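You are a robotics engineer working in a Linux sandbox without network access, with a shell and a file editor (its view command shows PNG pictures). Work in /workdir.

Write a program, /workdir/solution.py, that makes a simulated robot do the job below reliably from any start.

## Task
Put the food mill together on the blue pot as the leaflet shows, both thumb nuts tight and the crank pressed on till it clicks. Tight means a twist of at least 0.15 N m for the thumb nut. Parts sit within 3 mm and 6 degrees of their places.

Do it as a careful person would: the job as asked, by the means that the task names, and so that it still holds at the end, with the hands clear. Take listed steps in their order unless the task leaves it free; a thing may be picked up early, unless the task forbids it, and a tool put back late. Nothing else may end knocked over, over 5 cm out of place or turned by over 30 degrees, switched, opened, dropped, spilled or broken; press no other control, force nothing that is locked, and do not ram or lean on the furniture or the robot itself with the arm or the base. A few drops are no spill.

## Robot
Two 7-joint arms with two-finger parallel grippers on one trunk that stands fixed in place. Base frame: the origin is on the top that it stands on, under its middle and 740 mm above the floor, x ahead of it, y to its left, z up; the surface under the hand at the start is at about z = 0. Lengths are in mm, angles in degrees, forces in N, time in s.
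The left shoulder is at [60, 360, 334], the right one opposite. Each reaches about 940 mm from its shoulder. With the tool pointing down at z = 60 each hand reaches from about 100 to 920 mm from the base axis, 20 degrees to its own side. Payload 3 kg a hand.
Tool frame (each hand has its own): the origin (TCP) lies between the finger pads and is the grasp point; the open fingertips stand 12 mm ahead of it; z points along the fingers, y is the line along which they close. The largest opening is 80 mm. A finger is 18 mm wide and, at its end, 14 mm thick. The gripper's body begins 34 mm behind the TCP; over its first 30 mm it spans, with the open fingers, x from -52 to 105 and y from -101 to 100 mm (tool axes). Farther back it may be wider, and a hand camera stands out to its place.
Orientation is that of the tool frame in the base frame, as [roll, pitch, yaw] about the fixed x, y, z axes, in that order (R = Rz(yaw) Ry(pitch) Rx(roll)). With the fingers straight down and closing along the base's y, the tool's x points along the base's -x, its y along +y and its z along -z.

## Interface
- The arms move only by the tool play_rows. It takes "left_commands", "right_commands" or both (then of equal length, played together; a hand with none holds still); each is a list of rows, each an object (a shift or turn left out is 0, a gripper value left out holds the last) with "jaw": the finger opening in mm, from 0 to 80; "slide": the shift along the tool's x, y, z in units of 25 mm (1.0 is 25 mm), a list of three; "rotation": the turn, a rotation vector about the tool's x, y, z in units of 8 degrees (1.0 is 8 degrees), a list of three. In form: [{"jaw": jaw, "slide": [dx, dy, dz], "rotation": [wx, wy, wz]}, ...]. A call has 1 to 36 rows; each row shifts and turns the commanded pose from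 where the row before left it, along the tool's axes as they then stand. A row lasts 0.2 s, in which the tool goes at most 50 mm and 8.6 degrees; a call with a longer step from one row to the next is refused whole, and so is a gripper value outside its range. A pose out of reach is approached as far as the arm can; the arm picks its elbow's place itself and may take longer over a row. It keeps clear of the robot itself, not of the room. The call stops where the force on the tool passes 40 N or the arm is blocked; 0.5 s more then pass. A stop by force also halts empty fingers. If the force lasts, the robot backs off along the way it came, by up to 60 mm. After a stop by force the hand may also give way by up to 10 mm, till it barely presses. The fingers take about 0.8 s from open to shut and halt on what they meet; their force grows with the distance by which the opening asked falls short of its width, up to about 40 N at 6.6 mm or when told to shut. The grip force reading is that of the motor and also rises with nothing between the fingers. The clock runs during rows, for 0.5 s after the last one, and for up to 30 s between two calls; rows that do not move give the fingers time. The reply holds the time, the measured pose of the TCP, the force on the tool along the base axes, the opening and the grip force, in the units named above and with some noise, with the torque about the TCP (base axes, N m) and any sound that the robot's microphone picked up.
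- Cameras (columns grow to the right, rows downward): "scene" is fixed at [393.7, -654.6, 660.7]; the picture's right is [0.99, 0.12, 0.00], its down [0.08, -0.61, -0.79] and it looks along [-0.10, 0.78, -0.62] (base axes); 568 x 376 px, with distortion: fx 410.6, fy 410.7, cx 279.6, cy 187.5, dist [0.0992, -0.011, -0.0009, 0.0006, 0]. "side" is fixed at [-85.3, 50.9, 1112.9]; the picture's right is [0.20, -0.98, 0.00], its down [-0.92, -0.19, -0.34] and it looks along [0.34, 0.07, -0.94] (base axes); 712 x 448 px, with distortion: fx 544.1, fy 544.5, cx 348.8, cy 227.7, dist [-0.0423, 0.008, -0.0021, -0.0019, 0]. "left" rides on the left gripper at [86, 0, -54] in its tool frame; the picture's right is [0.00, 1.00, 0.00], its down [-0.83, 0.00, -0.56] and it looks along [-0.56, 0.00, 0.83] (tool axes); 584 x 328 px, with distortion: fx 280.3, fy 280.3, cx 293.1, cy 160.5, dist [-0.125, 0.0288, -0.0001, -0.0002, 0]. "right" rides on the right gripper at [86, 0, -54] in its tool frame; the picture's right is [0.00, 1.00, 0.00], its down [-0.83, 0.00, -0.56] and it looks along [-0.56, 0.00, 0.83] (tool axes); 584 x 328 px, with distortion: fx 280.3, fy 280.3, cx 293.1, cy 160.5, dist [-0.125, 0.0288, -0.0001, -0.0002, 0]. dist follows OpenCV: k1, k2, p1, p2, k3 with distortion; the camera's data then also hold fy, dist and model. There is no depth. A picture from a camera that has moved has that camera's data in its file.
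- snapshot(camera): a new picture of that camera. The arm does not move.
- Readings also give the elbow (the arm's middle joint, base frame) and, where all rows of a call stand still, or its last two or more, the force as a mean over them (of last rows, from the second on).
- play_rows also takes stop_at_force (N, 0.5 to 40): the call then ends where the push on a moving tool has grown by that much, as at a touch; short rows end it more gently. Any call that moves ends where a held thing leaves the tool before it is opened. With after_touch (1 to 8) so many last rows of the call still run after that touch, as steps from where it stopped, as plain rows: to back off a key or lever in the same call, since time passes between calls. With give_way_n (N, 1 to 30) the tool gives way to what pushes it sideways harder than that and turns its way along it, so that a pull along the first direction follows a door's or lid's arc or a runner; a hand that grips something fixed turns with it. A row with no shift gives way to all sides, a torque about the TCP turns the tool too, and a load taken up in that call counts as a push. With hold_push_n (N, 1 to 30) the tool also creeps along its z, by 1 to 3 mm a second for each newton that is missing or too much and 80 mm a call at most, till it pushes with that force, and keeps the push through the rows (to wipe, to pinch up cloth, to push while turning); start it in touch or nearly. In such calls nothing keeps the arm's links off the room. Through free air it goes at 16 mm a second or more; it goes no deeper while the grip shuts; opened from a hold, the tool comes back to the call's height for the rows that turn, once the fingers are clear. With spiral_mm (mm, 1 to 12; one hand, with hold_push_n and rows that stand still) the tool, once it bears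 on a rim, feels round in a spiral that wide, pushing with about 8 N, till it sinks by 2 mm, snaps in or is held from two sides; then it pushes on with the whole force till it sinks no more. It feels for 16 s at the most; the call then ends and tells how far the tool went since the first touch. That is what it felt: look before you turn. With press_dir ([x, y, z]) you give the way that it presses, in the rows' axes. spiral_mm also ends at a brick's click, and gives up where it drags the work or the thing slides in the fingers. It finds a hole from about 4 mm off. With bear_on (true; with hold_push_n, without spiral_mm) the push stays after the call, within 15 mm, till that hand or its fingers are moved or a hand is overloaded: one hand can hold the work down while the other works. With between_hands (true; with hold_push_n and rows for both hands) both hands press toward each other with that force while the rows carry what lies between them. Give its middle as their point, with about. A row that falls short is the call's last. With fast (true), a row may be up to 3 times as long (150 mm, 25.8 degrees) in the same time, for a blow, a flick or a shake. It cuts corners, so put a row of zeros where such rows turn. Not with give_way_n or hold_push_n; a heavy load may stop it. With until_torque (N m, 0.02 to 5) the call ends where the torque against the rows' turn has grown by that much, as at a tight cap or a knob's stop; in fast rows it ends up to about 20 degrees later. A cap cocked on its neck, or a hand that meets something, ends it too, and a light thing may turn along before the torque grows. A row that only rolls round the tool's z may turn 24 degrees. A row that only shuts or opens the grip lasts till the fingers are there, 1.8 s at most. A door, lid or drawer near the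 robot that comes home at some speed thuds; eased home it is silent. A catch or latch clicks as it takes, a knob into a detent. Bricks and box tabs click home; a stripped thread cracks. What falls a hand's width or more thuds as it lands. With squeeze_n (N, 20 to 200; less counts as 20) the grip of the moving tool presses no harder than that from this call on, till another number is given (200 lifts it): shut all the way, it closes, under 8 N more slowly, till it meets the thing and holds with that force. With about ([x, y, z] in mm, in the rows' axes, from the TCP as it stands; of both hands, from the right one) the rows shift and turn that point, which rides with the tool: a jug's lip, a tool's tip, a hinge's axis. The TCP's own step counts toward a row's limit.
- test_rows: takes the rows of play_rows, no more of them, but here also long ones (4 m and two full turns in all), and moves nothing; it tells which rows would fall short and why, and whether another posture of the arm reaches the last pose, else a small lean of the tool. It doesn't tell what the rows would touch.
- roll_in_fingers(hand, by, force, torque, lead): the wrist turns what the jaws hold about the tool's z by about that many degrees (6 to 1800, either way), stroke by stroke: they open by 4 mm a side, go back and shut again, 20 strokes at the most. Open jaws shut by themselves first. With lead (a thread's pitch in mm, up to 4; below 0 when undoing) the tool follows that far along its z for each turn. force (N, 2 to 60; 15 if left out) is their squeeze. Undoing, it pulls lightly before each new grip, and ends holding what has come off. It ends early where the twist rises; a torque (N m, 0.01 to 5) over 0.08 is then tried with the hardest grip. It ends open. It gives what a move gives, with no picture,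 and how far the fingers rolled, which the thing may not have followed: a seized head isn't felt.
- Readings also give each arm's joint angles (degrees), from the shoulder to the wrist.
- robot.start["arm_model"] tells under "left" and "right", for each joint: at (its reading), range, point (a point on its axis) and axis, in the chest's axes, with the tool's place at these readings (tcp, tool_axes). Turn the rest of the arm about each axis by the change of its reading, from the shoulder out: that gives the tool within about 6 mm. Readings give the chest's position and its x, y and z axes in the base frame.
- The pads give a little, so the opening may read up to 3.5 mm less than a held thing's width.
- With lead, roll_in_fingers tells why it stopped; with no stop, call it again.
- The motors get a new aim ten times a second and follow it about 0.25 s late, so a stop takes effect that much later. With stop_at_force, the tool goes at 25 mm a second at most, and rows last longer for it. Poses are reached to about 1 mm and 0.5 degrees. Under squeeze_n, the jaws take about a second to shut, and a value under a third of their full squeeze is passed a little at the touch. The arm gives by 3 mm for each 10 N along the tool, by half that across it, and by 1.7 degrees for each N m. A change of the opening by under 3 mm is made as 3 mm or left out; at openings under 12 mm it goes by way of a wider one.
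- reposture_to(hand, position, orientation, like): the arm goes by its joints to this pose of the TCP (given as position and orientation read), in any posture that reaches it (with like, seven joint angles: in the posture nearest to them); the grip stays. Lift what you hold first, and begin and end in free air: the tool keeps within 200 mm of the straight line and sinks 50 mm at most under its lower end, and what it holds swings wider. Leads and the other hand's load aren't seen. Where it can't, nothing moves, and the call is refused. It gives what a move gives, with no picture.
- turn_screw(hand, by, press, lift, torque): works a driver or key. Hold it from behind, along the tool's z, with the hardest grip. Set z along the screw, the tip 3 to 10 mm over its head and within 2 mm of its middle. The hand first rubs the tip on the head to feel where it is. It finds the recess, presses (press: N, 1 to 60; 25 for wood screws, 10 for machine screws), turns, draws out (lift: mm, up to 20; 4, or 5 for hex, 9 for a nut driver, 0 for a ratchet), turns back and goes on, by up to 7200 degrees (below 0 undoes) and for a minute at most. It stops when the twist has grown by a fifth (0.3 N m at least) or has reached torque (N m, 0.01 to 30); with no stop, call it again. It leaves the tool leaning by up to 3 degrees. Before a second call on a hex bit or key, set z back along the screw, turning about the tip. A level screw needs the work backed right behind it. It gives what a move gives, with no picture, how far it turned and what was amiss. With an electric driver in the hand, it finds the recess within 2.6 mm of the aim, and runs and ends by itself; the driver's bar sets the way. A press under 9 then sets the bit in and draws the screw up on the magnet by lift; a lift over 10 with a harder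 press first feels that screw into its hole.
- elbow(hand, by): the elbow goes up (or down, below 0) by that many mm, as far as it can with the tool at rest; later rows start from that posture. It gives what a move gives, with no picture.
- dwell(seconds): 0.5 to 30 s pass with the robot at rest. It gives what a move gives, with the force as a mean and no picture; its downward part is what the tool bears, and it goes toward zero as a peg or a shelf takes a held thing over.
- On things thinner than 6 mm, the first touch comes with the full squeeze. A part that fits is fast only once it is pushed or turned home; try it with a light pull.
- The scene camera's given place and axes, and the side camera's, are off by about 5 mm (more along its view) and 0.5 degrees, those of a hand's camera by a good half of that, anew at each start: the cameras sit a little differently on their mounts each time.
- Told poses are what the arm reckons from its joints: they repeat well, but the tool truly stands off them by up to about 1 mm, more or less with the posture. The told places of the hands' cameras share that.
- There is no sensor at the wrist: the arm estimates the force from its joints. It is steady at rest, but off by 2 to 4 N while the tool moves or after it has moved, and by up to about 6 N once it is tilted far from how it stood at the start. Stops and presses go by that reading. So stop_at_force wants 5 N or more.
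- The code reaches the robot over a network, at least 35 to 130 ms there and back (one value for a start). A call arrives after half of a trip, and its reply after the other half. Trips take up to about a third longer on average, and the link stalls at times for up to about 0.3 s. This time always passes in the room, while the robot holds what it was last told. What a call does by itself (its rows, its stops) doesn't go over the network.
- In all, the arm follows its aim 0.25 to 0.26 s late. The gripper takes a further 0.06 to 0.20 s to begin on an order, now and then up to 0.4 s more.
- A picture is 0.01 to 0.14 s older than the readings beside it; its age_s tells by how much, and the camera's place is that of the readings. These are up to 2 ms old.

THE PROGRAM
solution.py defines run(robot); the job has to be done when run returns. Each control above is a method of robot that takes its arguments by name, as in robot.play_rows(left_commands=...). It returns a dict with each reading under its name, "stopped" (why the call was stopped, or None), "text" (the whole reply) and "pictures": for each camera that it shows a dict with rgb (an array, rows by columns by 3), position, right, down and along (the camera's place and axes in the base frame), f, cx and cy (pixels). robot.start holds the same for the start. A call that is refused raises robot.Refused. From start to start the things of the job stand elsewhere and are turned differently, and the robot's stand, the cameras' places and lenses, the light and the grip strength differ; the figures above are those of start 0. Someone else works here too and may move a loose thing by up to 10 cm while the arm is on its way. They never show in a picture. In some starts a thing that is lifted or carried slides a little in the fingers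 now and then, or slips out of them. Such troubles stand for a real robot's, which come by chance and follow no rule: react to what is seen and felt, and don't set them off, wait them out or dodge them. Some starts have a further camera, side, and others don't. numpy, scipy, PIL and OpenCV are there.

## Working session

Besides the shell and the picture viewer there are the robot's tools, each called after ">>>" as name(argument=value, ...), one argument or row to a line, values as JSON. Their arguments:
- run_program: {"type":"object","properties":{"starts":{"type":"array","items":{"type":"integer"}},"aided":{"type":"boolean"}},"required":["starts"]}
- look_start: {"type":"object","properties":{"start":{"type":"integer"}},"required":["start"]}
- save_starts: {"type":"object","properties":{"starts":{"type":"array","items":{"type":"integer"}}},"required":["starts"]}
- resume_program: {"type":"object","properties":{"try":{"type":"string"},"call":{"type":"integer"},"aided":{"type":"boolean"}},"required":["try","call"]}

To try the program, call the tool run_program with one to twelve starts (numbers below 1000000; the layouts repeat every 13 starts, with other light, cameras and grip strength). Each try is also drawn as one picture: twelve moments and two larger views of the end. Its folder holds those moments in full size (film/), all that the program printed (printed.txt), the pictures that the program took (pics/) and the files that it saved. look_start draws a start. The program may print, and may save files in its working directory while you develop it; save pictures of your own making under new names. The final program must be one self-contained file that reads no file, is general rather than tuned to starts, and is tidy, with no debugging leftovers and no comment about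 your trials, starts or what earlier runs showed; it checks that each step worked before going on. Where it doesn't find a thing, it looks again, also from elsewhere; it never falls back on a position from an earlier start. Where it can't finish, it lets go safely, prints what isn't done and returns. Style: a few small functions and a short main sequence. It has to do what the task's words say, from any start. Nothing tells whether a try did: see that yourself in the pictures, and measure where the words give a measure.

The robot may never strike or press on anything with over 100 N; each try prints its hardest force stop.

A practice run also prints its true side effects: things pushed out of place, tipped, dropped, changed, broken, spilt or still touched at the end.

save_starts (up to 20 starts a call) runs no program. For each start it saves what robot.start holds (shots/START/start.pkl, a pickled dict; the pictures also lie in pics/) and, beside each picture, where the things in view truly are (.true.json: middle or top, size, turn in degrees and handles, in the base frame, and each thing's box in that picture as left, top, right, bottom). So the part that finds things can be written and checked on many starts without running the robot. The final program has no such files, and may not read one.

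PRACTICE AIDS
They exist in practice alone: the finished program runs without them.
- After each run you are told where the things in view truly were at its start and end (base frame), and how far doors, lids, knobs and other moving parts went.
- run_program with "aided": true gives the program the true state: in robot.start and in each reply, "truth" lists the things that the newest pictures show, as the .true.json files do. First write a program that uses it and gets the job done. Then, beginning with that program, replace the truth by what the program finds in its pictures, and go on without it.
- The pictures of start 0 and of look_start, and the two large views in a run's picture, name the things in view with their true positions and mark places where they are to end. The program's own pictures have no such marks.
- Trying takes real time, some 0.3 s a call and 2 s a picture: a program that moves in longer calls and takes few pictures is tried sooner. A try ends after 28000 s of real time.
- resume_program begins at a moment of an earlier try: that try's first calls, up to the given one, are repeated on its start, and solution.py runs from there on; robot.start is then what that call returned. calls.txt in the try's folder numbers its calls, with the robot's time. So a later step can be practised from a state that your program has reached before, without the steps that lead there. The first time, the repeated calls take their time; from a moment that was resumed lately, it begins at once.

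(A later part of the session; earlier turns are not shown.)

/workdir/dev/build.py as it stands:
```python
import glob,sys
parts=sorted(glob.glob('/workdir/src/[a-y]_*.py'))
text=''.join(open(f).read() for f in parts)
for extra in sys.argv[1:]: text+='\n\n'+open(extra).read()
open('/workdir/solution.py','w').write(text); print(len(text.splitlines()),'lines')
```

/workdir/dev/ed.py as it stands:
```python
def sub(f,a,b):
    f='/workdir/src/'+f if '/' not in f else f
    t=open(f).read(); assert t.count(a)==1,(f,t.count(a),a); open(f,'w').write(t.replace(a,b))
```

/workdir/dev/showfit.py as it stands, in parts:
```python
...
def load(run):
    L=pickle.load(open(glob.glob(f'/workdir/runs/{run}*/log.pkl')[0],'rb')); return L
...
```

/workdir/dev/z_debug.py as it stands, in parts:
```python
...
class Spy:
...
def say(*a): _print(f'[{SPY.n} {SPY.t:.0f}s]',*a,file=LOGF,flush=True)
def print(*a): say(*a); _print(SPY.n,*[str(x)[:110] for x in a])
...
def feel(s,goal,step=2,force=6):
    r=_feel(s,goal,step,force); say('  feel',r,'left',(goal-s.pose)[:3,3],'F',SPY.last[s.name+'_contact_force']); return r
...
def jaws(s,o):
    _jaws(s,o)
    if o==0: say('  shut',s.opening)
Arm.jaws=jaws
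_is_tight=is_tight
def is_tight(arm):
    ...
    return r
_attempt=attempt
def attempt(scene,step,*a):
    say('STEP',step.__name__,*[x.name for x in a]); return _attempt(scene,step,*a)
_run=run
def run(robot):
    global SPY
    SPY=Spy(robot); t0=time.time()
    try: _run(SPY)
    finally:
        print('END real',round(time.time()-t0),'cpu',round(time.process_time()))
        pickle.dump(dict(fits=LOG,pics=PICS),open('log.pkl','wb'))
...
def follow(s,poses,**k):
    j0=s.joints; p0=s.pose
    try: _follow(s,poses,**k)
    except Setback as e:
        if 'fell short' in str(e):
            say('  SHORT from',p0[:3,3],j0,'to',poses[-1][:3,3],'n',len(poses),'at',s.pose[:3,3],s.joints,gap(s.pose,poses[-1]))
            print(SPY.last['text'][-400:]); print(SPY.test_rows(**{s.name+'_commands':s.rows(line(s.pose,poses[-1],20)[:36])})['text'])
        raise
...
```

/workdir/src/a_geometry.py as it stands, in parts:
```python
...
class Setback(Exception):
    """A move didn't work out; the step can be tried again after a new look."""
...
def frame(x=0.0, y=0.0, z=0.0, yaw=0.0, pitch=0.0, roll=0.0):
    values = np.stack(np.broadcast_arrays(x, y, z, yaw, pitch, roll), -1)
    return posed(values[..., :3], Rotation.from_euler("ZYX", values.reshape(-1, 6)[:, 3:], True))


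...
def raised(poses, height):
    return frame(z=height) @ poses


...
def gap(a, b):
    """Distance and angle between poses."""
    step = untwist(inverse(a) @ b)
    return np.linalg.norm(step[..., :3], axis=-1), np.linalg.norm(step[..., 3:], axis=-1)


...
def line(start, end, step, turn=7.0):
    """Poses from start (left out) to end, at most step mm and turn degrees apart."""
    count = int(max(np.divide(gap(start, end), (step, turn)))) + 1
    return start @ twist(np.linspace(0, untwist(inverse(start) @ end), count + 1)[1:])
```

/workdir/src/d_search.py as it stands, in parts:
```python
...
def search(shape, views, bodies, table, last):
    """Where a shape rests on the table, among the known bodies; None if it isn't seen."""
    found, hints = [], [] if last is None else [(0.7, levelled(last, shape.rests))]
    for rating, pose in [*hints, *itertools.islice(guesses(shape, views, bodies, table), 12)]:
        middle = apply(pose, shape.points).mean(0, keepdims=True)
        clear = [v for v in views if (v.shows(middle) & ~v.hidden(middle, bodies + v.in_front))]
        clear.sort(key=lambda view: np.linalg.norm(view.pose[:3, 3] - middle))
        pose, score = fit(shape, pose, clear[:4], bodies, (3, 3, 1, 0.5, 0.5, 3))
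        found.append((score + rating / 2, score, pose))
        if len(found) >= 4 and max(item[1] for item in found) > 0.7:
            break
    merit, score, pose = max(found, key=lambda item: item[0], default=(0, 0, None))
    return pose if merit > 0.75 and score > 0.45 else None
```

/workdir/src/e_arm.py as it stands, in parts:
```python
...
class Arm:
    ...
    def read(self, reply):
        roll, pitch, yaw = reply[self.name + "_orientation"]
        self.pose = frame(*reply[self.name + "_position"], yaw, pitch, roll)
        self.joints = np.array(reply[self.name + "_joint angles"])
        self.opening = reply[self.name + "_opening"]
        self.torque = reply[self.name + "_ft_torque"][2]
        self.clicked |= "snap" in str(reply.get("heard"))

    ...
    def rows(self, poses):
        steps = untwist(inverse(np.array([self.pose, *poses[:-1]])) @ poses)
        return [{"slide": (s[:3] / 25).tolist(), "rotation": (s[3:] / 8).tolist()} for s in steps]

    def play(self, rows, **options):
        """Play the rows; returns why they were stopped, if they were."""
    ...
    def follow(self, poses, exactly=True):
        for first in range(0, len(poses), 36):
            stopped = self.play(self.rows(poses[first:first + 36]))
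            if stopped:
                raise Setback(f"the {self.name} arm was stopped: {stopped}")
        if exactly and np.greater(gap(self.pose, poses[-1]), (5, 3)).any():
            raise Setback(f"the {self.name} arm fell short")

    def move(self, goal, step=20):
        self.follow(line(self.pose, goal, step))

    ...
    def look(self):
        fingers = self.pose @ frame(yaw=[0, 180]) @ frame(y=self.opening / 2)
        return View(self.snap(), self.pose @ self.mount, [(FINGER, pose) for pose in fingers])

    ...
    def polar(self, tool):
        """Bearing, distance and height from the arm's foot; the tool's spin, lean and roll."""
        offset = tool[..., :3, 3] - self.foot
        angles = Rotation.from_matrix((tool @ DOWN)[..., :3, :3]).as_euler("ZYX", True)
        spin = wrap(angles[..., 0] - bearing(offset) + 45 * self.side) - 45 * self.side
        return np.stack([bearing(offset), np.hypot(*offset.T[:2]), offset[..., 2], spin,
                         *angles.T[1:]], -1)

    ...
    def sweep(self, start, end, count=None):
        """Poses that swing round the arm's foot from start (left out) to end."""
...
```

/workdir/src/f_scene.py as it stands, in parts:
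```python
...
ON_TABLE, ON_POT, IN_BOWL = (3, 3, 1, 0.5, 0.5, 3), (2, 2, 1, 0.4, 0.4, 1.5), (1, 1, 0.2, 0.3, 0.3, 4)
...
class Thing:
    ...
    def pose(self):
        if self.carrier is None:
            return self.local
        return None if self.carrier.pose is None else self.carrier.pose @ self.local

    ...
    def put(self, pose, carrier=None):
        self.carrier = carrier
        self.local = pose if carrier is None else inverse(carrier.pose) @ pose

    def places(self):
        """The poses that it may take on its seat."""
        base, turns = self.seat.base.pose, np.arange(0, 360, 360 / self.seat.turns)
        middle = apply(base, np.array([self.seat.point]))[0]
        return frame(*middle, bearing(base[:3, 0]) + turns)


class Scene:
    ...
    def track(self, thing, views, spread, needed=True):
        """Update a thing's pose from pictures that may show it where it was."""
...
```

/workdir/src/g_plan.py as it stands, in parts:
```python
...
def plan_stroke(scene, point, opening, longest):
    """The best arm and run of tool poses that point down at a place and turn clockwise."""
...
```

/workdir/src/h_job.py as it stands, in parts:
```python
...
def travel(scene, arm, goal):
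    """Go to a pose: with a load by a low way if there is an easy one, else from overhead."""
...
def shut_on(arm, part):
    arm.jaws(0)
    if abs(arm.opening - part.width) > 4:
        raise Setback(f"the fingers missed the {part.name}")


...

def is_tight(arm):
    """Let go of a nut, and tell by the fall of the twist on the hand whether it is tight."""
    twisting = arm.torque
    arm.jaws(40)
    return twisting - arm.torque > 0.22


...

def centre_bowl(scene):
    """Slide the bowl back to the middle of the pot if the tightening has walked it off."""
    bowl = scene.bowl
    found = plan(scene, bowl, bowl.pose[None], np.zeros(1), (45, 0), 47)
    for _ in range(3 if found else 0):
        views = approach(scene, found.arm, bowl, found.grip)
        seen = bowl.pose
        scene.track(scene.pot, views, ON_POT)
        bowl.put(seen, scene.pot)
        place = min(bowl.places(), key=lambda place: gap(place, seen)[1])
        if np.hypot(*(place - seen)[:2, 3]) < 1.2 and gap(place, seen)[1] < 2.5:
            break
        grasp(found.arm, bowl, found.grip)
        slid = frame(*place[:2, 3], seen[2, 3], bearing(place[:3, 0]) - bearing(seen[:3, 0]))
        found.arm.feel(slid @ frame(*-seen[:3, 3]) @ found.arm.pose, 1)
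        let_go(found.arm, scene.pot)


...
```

```bash
cd /workdir && cat > /tmp/e6.py <<'EOF'
exec(open('/workdir/dev/ed.py').read())
t=open('/workdir/src/h_job.py').read(); a=t.index('def is_tight'); b=t.index('def centre_bowl')
t=t[:a]+'''def turn_nut(arm, nut, degrees):
    """Grip a nut, turn it clockwise along its thread and let go; returns the twist that it took.

    That twist is the fall of the reading as the fingers open, which is free of its drift.
    """
    down = -arm.pose[2, :3]
    row = {"slide": (down * 4 / 360 / 25).tolist(), "rotation": (down * 4 / 8).tolist()}
    shut_on(arm, nut)
    if arm.play([row] * int(degrees / 4), until_torque=0.2):
        arm.play([row])
    twisting = arm.torque
    arm.jaws(36)
    return twisting - arm.torque


def tighten(scene, nut):
    """Screw a nut down, stroke by stroke, till it's tight."""
    arm, stroke = plan_stroke(scene, nut.places()[0][:3, 3] + (0, 0, 9), 36, 28)
    middle, end = stroke[len(stroke) // 2], arm.polar(stroke[-1])[3]
    arm.jaws(36)
    travel(scene, arm, raised(middle, 50))
    scene.track(scene.bowl, [arm.look()], ON_POT)
    stroke[:, :2, 3] = nut.places()[0][:2, 3]
    arm.feel(middle, 4)
    twists = [0]
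    while twists[-1] < 0.22 and sum(twists[-2:]) < 0.36:
        if len(twists) > 120 or sum(twists[-4:]) > 0.45:
            raise Setback("the thumb nut doesn't come tight")
        if arm.polar(arm.pose)[3] - end < 12:
            arm.follow(arm.sweep(arm.pose, stroke[0]))
        most = 12 if twists[-1] > 0.08 else 48
        twists.append(turn_nut(arm, nut, min(arm.polar(arm.pose)[3] - end, most)))
    nut.put(raised(nut.places()[0], -6), scene.bowl)
    arm.follow(arm.sweep(arm.pose, middle))
    arm.move(raised(middle, 50), 10)


'''+t[b:]
open('/workdir/src/h_job.py','w').write(t)
sub('e_arm.py','''        for first in range(0, len(poses), 36):
            stopped = self.play(self.rows(poses[first:first + 36]))
''','''        for first in range(0, len(poses), 24):
            lead = line(self.pose, poses[first], 45, 8.5)
            stopped = self.play(self.rows([*lead, *poses[first + 1:first + 24]]))
''')
sub('d_search.py','''    return pose if merit > 0.75 and score > 0.45 else None
''','''    if merit < 0.75 or score < 0.45:
        return None
    alike = pose @ frame(yaw=np.arange(0, 360, 360 / shape.symmetry))
    return pose if last is None else alike[gap(alike, last)[1].argmin()]
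''')
t=open('/workdir/dev/z_debug.py').read(); a=t.index('_is_tight=is_tight'); b=t.index('_attempt=attempt')
t=t[:a]+'''_turn_nut=turn_nut
def turn_nut(arm,nut,deg):
    n=SPY.n; s=arm.polar(arm.pose)[3]; r=_turn_nut(arm,nut,deg)
    if SPY.n-n>3 or abs(r)>0.06: say(f'  turn {s-arm.polar(arm.pose)[3]:.0f}/{deg:.0f} twist {r:.2f} rest {arm.torque}',SPY.n-n,truth_of('thumb nut','mill bowl','enamel pot'))
    return r
def truth_of(*names): return [(x['name'][-4:],*x['centre'],x.get('yaw')) for n in names for x in SPY.truth if x['name']==n and (x['centre'][2]>30)]
'''+t[b:]
t=t.replace("    if o==0: say('  shut',s.opening)","    if o==0 and STEP[0]!='tighten': say('  shut',s.opening)")
t=t.replace('''    say('STEP',step.__name__,*[x.name for x in a]); return _attempt(scene,step,*a)
''','''    STEP[0]=step.__name__; STEP[1]+=1
    if RESUME and STEP[1]<RESUME['step']: return True
    if RESUME and STEP[1]==RESUME['step']: load_scene(scene,RESUME)
    say('STEP',STEP[1],step.__name__,*[x.name for x in a],truth_of('mill bowl','enamel pot'))
    pickle.dump(save_scene(scene),open(f'scene_{SPY.n}.pkl','wb'))
    return _attempt(scene,step,*a)
STEP=['',0]; RESUME=None
def save_scene(sc):
    ts=[*sc.things,sc.bar_rest]
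    return dict(step=STEP[1],call=SPY.n,things=[(t.local,None if t.carrier is None else ts.index(t.carrier)) for t in ts],table=sc.table,surveys=sc.surveys,mounts=[a.mount for a in sc.arms],start={k:v for k,v in SPY.start.items() if k in('arm_model','chest position')})
def load_scene(sc,d):
    ts=[*sc.things,sc.bar_rest]
    for t,(l,c) in zip(ts,d['things']): t.local,t.carrier=l,None if c is None else ts[c]
    sc.table,sc.surveys=d['table'],d['surveys']
    for a,m in zip(sc.arms,d['mounts']): a.mount=m
''')
t=t.replace("    SPY=Spy(robot); t0=time.time()\n","    SPY=Spy(robot); t0=time.time()\n    if RESUME: SPY.start={**RESUME['start'],**robot.start}\n")
open('/workdir/dev/z_debug.py','w').write(t)
EOF
python /tmp/e6.py; python - <<'EOF'
import json,glob
f=glob.glob('/workdir/shots/1/pics/*.true.json')[0]; print(json.load(open(f))['things'][0])
EOF
```

```text
{'name': 'enamel pot', 'centre': [405.0, 168.0, 45.0], 'size': [164.0, 235.0, 90.0], 'yaw': -77.0, 'tilt': 0, 'foot_top_z': [0.0, 90.0], 'box': [295, 182, 393, 254]}
```

```bash
cd /workdir && python dev/build.py dev/z_debug.py && python -c "
import ast;ast.parse(open('solution.py').read())"
```

```text
1411 lines
```

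>>> run_program(
  starts=[2,3,4,8,11,12],
  aided=true,
)

```text
start 2: the program ran to its end; ended at 1857 s after 916 calls; force stops 0; side effects: none; picture: runs/036_start2/film.png
truly, at the start (base frame, mm): enamel pot middle [468.0, 1.0, 45.0], turned 175.0 degrees; mill bowl middle [576.0, -336.0, 48.0], turned -65.0 degrees; sieve disc middle [625.0, 223.0, 10.0], turned -5.0 degrees; mill paddle middle [398.0, 463.0, 52.0], turned -5.0 degrees; spacer sleeve middle [691.0, 326.0, 8.0], turned -99.0 degrees; cross bar middle [340.0, 283.0, 18.0], turned 97.0 degrees; thumb nut middle [337.0, 48.0, 8.0], turned 116.0 degrees; thumb nut middle [518.0, 210.0, 8.0], turned -62.0 degrees; mill crank middle [609.0, 41.0, 10.0], turned -101.0 degrees; bar rest middle [340.0, 283.0, 7.0], turned 97.0 degrees
truly, at the end (base frame, mm): enamel pot middle [468.0, 1.0, 45.0], turned 175.0 degrees; mill bowl middle [466.0, 3.0, 108.0], turned -6.0 degrees; sieve disc middle [466.0, 2.0, 73.0], turned -38.0 degrees; mill paddle middle [468.0, 0.0, 120.0], turned -6.0 degrees; spacer sleeve middle [466.0, 2.0, 126.0], turned -146.0 degrees; cross bar middle [467.0, 3.0, 139.0], turned 174.0 degrees; thumb nut middle [369.0, 13.0, 151.0], turned -15.0 degrees; thumb nut middle [564.0, -7.0, 151.0], turned -85.0 degrees; mill crank middle [764.0, 89.0, 24.0], turned 108.0 degrees; bar rest middle [341.0, 283.0, 7.0], turned 97.0 degrees
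59 Setback: there is no free way for the left hand
109 Setback: there is no free way for the left hand
213 Setback: the sieve disc isn't where it was
916 Setback: the crank slipped out of the fingers
916 END real 2413 cpu 320
916 QUIT (debug limit)

start 3: the program ran to its end; ended at 1719 s after 858 calls; force stops 0; side effects: none; picture: runs/036_start3/film.png
truly, at the start (base frame, mm): enamel pot middle [622.0, 82.0, 45.0], turned 172.0 degrees; mill bowl middle [925.0, 89.0, 48.0], turned -67.0 degrees; sieve disc middle [433.0, 236.0, 10.0], turned -97.0 degrees; mill paddle middle [84.0, 168.0, 52.0], turned -9.0 degrees; spacer sleeve middle [357.0, -109.0, 8.0], turned 20.0 degrees; cross bar middle [328.0, 29.0, 18.0], turned 179.0 degrees; thumb nut middle [224.0, 243.0, 8.0], turned 128.0 degrees; thumb nut middle [348.0, 124.0, 8.0], turned -102.0 degrees; mill crank middle [326.0, 349.0, 10.0], turned -72.0 degrees; leaflet middle [674.0, -263.0, 133.0], turned 176.0 degrees; bar rest middle [328.0, 29.0, 7.0], turned 179.0 degrees
truly, at the end (base frame, mm): enamel pot middle [622.0, 82.0, 45.0], turned 172.0 degrees; mill bowl middle [622.0, 81.0, 108.0], turned -8.0 degrees; sieve disc middle [622.0, 81.0, 73.0], turned -104.0 degrees; mill paddle middle [621.0, 78.0, 120.0], turned -66.0 degrees; spacer sleeve middle [622.0, 81.0, 126.0], turned 46.0 degrees; cross bar middle [623.0, 81.0, 139.0], turned 172.0 degrees; thumb nut middle [525.0, 95.0, 151.0], turned 79.0 degrees; thumb nut middle [719.0, 68.0, 151.0], turned -161.0 degrees; mill crank middle [592.0, 85.0, 179.0], turned 172.0 degrees
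727 Setback: the crank isn't where it was
858 The mill is together.
858 END real 2109 cpu 179

start 4: the program ran to its end; ended at 1706 s after 882 calls; force stops 0; side effects: none; picture: runs/036_start4/film.png
truly, at the start (base frame, mm): enamel pot middle [543.0, 151.0, 45.0], turned 105.0 degrees; mill bowl middle [871.0, 103.0, 48.0], turned -164.0 degrees; sieve disc middle [283.0, 296.0, 10.0], turned 154.0 degrees; mill paddle middle [133.0, -82.0, 52.0], turned -157.0 degrees; spacer sleeve middle [631.0, -85.0, 8.0], turned -19.0 degrees; cross bar middle [333.0, -45.0, 18.0], turned -176.0 degrees; thumb nut middle [101.0, 80.0, 8.0], turned 54.0 degrees; thumb nut middle [305.0, 127.0, 8.0], turned 76.0 degrees; mill crank middle [525.0, -41.0, 10.0], turned 113.0 degrees; leaflet middle [665.0, -269.0, 133.0], turned -169.0 degrees; bar rest middle [333.0, -45.0, 7.0], turned -176.0 degrees
truly, at the end (base frame, mm): enamel pot middle [543.0, 151.0, 45.0], turned 105.0 degrees; mill bowl middle [544.0, 149.0, 108.0], turned 105.0 degrees; sieve disc middle [543.0, 148.0, 73.0], turned 140.0 degrees; mill paddle middle [540.0, 149.0, 120.0], turned -135.0 degrees; spacer sleeve middle [543.0, 149.0, 126.0], turned -4.0 degrees; cross bar middle [543.0, 149.0, 139.0], turned -75.0 degrees; thumb nut middle [518.0, 244.0, 151.0], turned -2.0 degrees; thumb nut middle [570.0, 55.0, 151.0], turned 49.0 degrees; mill crank middle [535.0, 180.0, 179.0], turned 105.0 degrees
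122 Setback: the paddle isn't where it was
765 Setback: the crank slipped out of the fingers
882 The mill is together.
882 END real 2009 cpu 196

start 8: the program ran to its end; ended at 573 s after 286 calls; force stops 0; side effects: none; picture: runs/036_start8/film.png
truly, at the start (base frame, mm): enamel pot middle [357.0, -197.0, 45.0], turned -1.0 degrees; mill bowl middle [360.0, 116.0, 48.0], turned -8.0 degrees; sieve disc middle [195.0, -295.0, 10.0], turned -97.0 degrees; mill paddle middle [156.0, -654.0, 52.0], turned -57.0 degrees; spacer sleeve middle [242.0, -417.0, 8.0], turned -50.0 degrees; cross bar middle [409.0, -466.0, 18.0], turned -107.0 degrees; thumb nut middle [471.0, -191.0, 8.0], turned 91.0 degrees; thumb nut middle [526.0, -533.0, 8.0], turned 15.0 degrees; mill crank middle [307.0, -611.0, 10.0], turned 164.0 degrees; leaflet middle [671.0, -208.0, 133.0], turned -103.0 degrees; bar rest middle [409.0, -466.0, 7.0], turned -107.0 degrees
truly, at the end (base frame, mm): enamel pot middle [357.0, -197.0, 45.0], turned -1.0 degrees; mill bowl middle [358.0, -199.0, 108.0], turned 0.0 degrees; sieve disc middle [195.0, -295.0, 10.0], turned -97.0 degrees; mill paddle middle [156.0, -654.0, 52.0], turned -57.0 degrees; spacer sleeve middle [242.0, -417.0, 8.0], turned -50.0 degrees; cross bar middle [409.0, -466.0, 18.0], turned -107.0 degrees; thumb nut middle [520.0, -41.0, 8.0], turned 91.0 degrees; thumb nut middle [526.0, -533.0, 8.0], turned 15.0 degrees; mill crank middle [307.0, -611.0, 10.0], turned 164.0 degrees; bar rest middle [409.0, -466.0, 7.0], turned -107.0 degrees
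62 Setback: the thumb nut isn't where it was
120 Setback: the thumb nut isn't where it was
178 Setback: the thumb nut isn't where it was
286 Setback: the fingers missed the sieve disc
286 END real 843 cpu 229
286 QUIT (debug limit)

start 11: the program ran to its end; ended at 1979 s after 987 calls; force stops 0; side effects: none; picture: runs/036_start11/film.png
truly, at the start (base frame, mm): enamel pot middle [281.0, 173.0, 45.0], turned -76.0 degrees; mill bowl middle [378.0, 428.0, 48.0], turned -88.0 degrees; sieve disc middle [209.0, -50.0, 10.0], turned -118.0 degrees; mill paddle middle [422.0, -262.0, 52.0], turned 38.0 degrees; spacer sleeve middle [474.0, 132.0, 8.0], turned 167.0 degrees; cross bar middle [425.0, -65.0, 18.0], turned -114.0 degrees; thumb nut middle [520.0, 270.0, 8.0], turned 142.0 degrees; thumb nut middle [117.0, -212.0, 8.0], turned 2.0 degrees; mill crank middle [253.0, -252.0, 10.0], turned 175.0 degrees; leaflet middle [692.0, 180.0, 133.0], turned -81.0 degrees; bar rest middle [425.0, -65.0, 7.0], turned -114.0 degrees
truly, at the end (base frame, mm): enamel pot middle [282.0, 173.0, 45.0], turned -76.0 degrees; mill bowl middle [284.0, 173.0, 108.0], turned -76.0 degrees; sieve disc middle [284.0, 172.0, 73.0], turned -99.0 degrees; mill paddle middle [286.0, 174.0, 120.0], turned 104.0 degrees; spacer sleeve middle [284.0, 171.0, 126.0], turned -179.0 degrees; cross bar middle [283.0, 172.0, 139.0], turned -76.0 degrees; thumb nut middle [308.0, 78.0, 151.0], turned 108.0 degrees; thumb nut middle [260.0, 268.0, 151.0], turned 13.0 degrees; mill crank middle [292.0, 142.0, 179.0], turned -76.0 degrees
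454 Setback: the thumb nut isn't where it was
788 Setback: the crank slipped out of the fingers
863 Setback: the crank isn't where it was
987 The mill is together.
987 END real 2321 cpu 273

start 12: the program ran to its end; ended at 1705 s after 835 calls; force stops 0; side effects: none; picture: runs/036_start12/film.png
truly, at the start (base frame, mm): enamel pot middle [266.0, 187.0, 45.0], turned -90.0 degrees; mill bowl middle [299.0, 504.0, 48.0], turned -123.0 degrees; sieve disc middle [280.0, -52.0, 10.0], turned -122.0 degrees; mill paddle middle [417.0, -272.0, 52.0], turned -128.0 degrees; spacer sleeve middle [338.0, 302.0, 8.0], turned 9.0 degrees; cross bar middle [532.0, -84.0, 18.0], turned -86.0 degrees; thumb nut middle [474.0, 186.0, 8.0], turned -137.0 degrees; thumb nut middle [353.0, 58.0, 8.0], turned 176.0 degrees; mill crank middle [131.0, -91.0, 10.0], turned -82.0 degrees; bar rest middle [532.0, -84.0, 7.0], turned -86.0 degrees; leaflet middle [636.0, 275.0, 133.0], turned -93.0 degrees
truly, at the end (base frame, mm): enamel pot middle [266.0, 187.0, 45.0], turned -89.0 degrees; mill bowl middle [268.0, 189.0, 108.0], turned -90.0 degrees; sieve disc middle [267.0, 189.0, 73.0], turned -119.0 degrees; mill paddle middle [268.0, 186.0, 120.0], turned -28.0 degrees; spacer sleeve middle [268.0, 190.0, 126.0], turned 13.0 degrees; cross bar middle [267.0, 189.0, 139.0], turned -90.0 degrees; thumb nut middle [268.0, 287.0, 151.0], turned -87.0 degrees; thumb nut middle [268.0, 91.0, 151.0], turned -165.0 degrees; mill crank middle [267.0, 220.0, 179.0], turned 91.0 degrees
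122 Setback: the paddle slipped out of the fingers
835 The mill is together.
835 END real 2166 cpu 221
```

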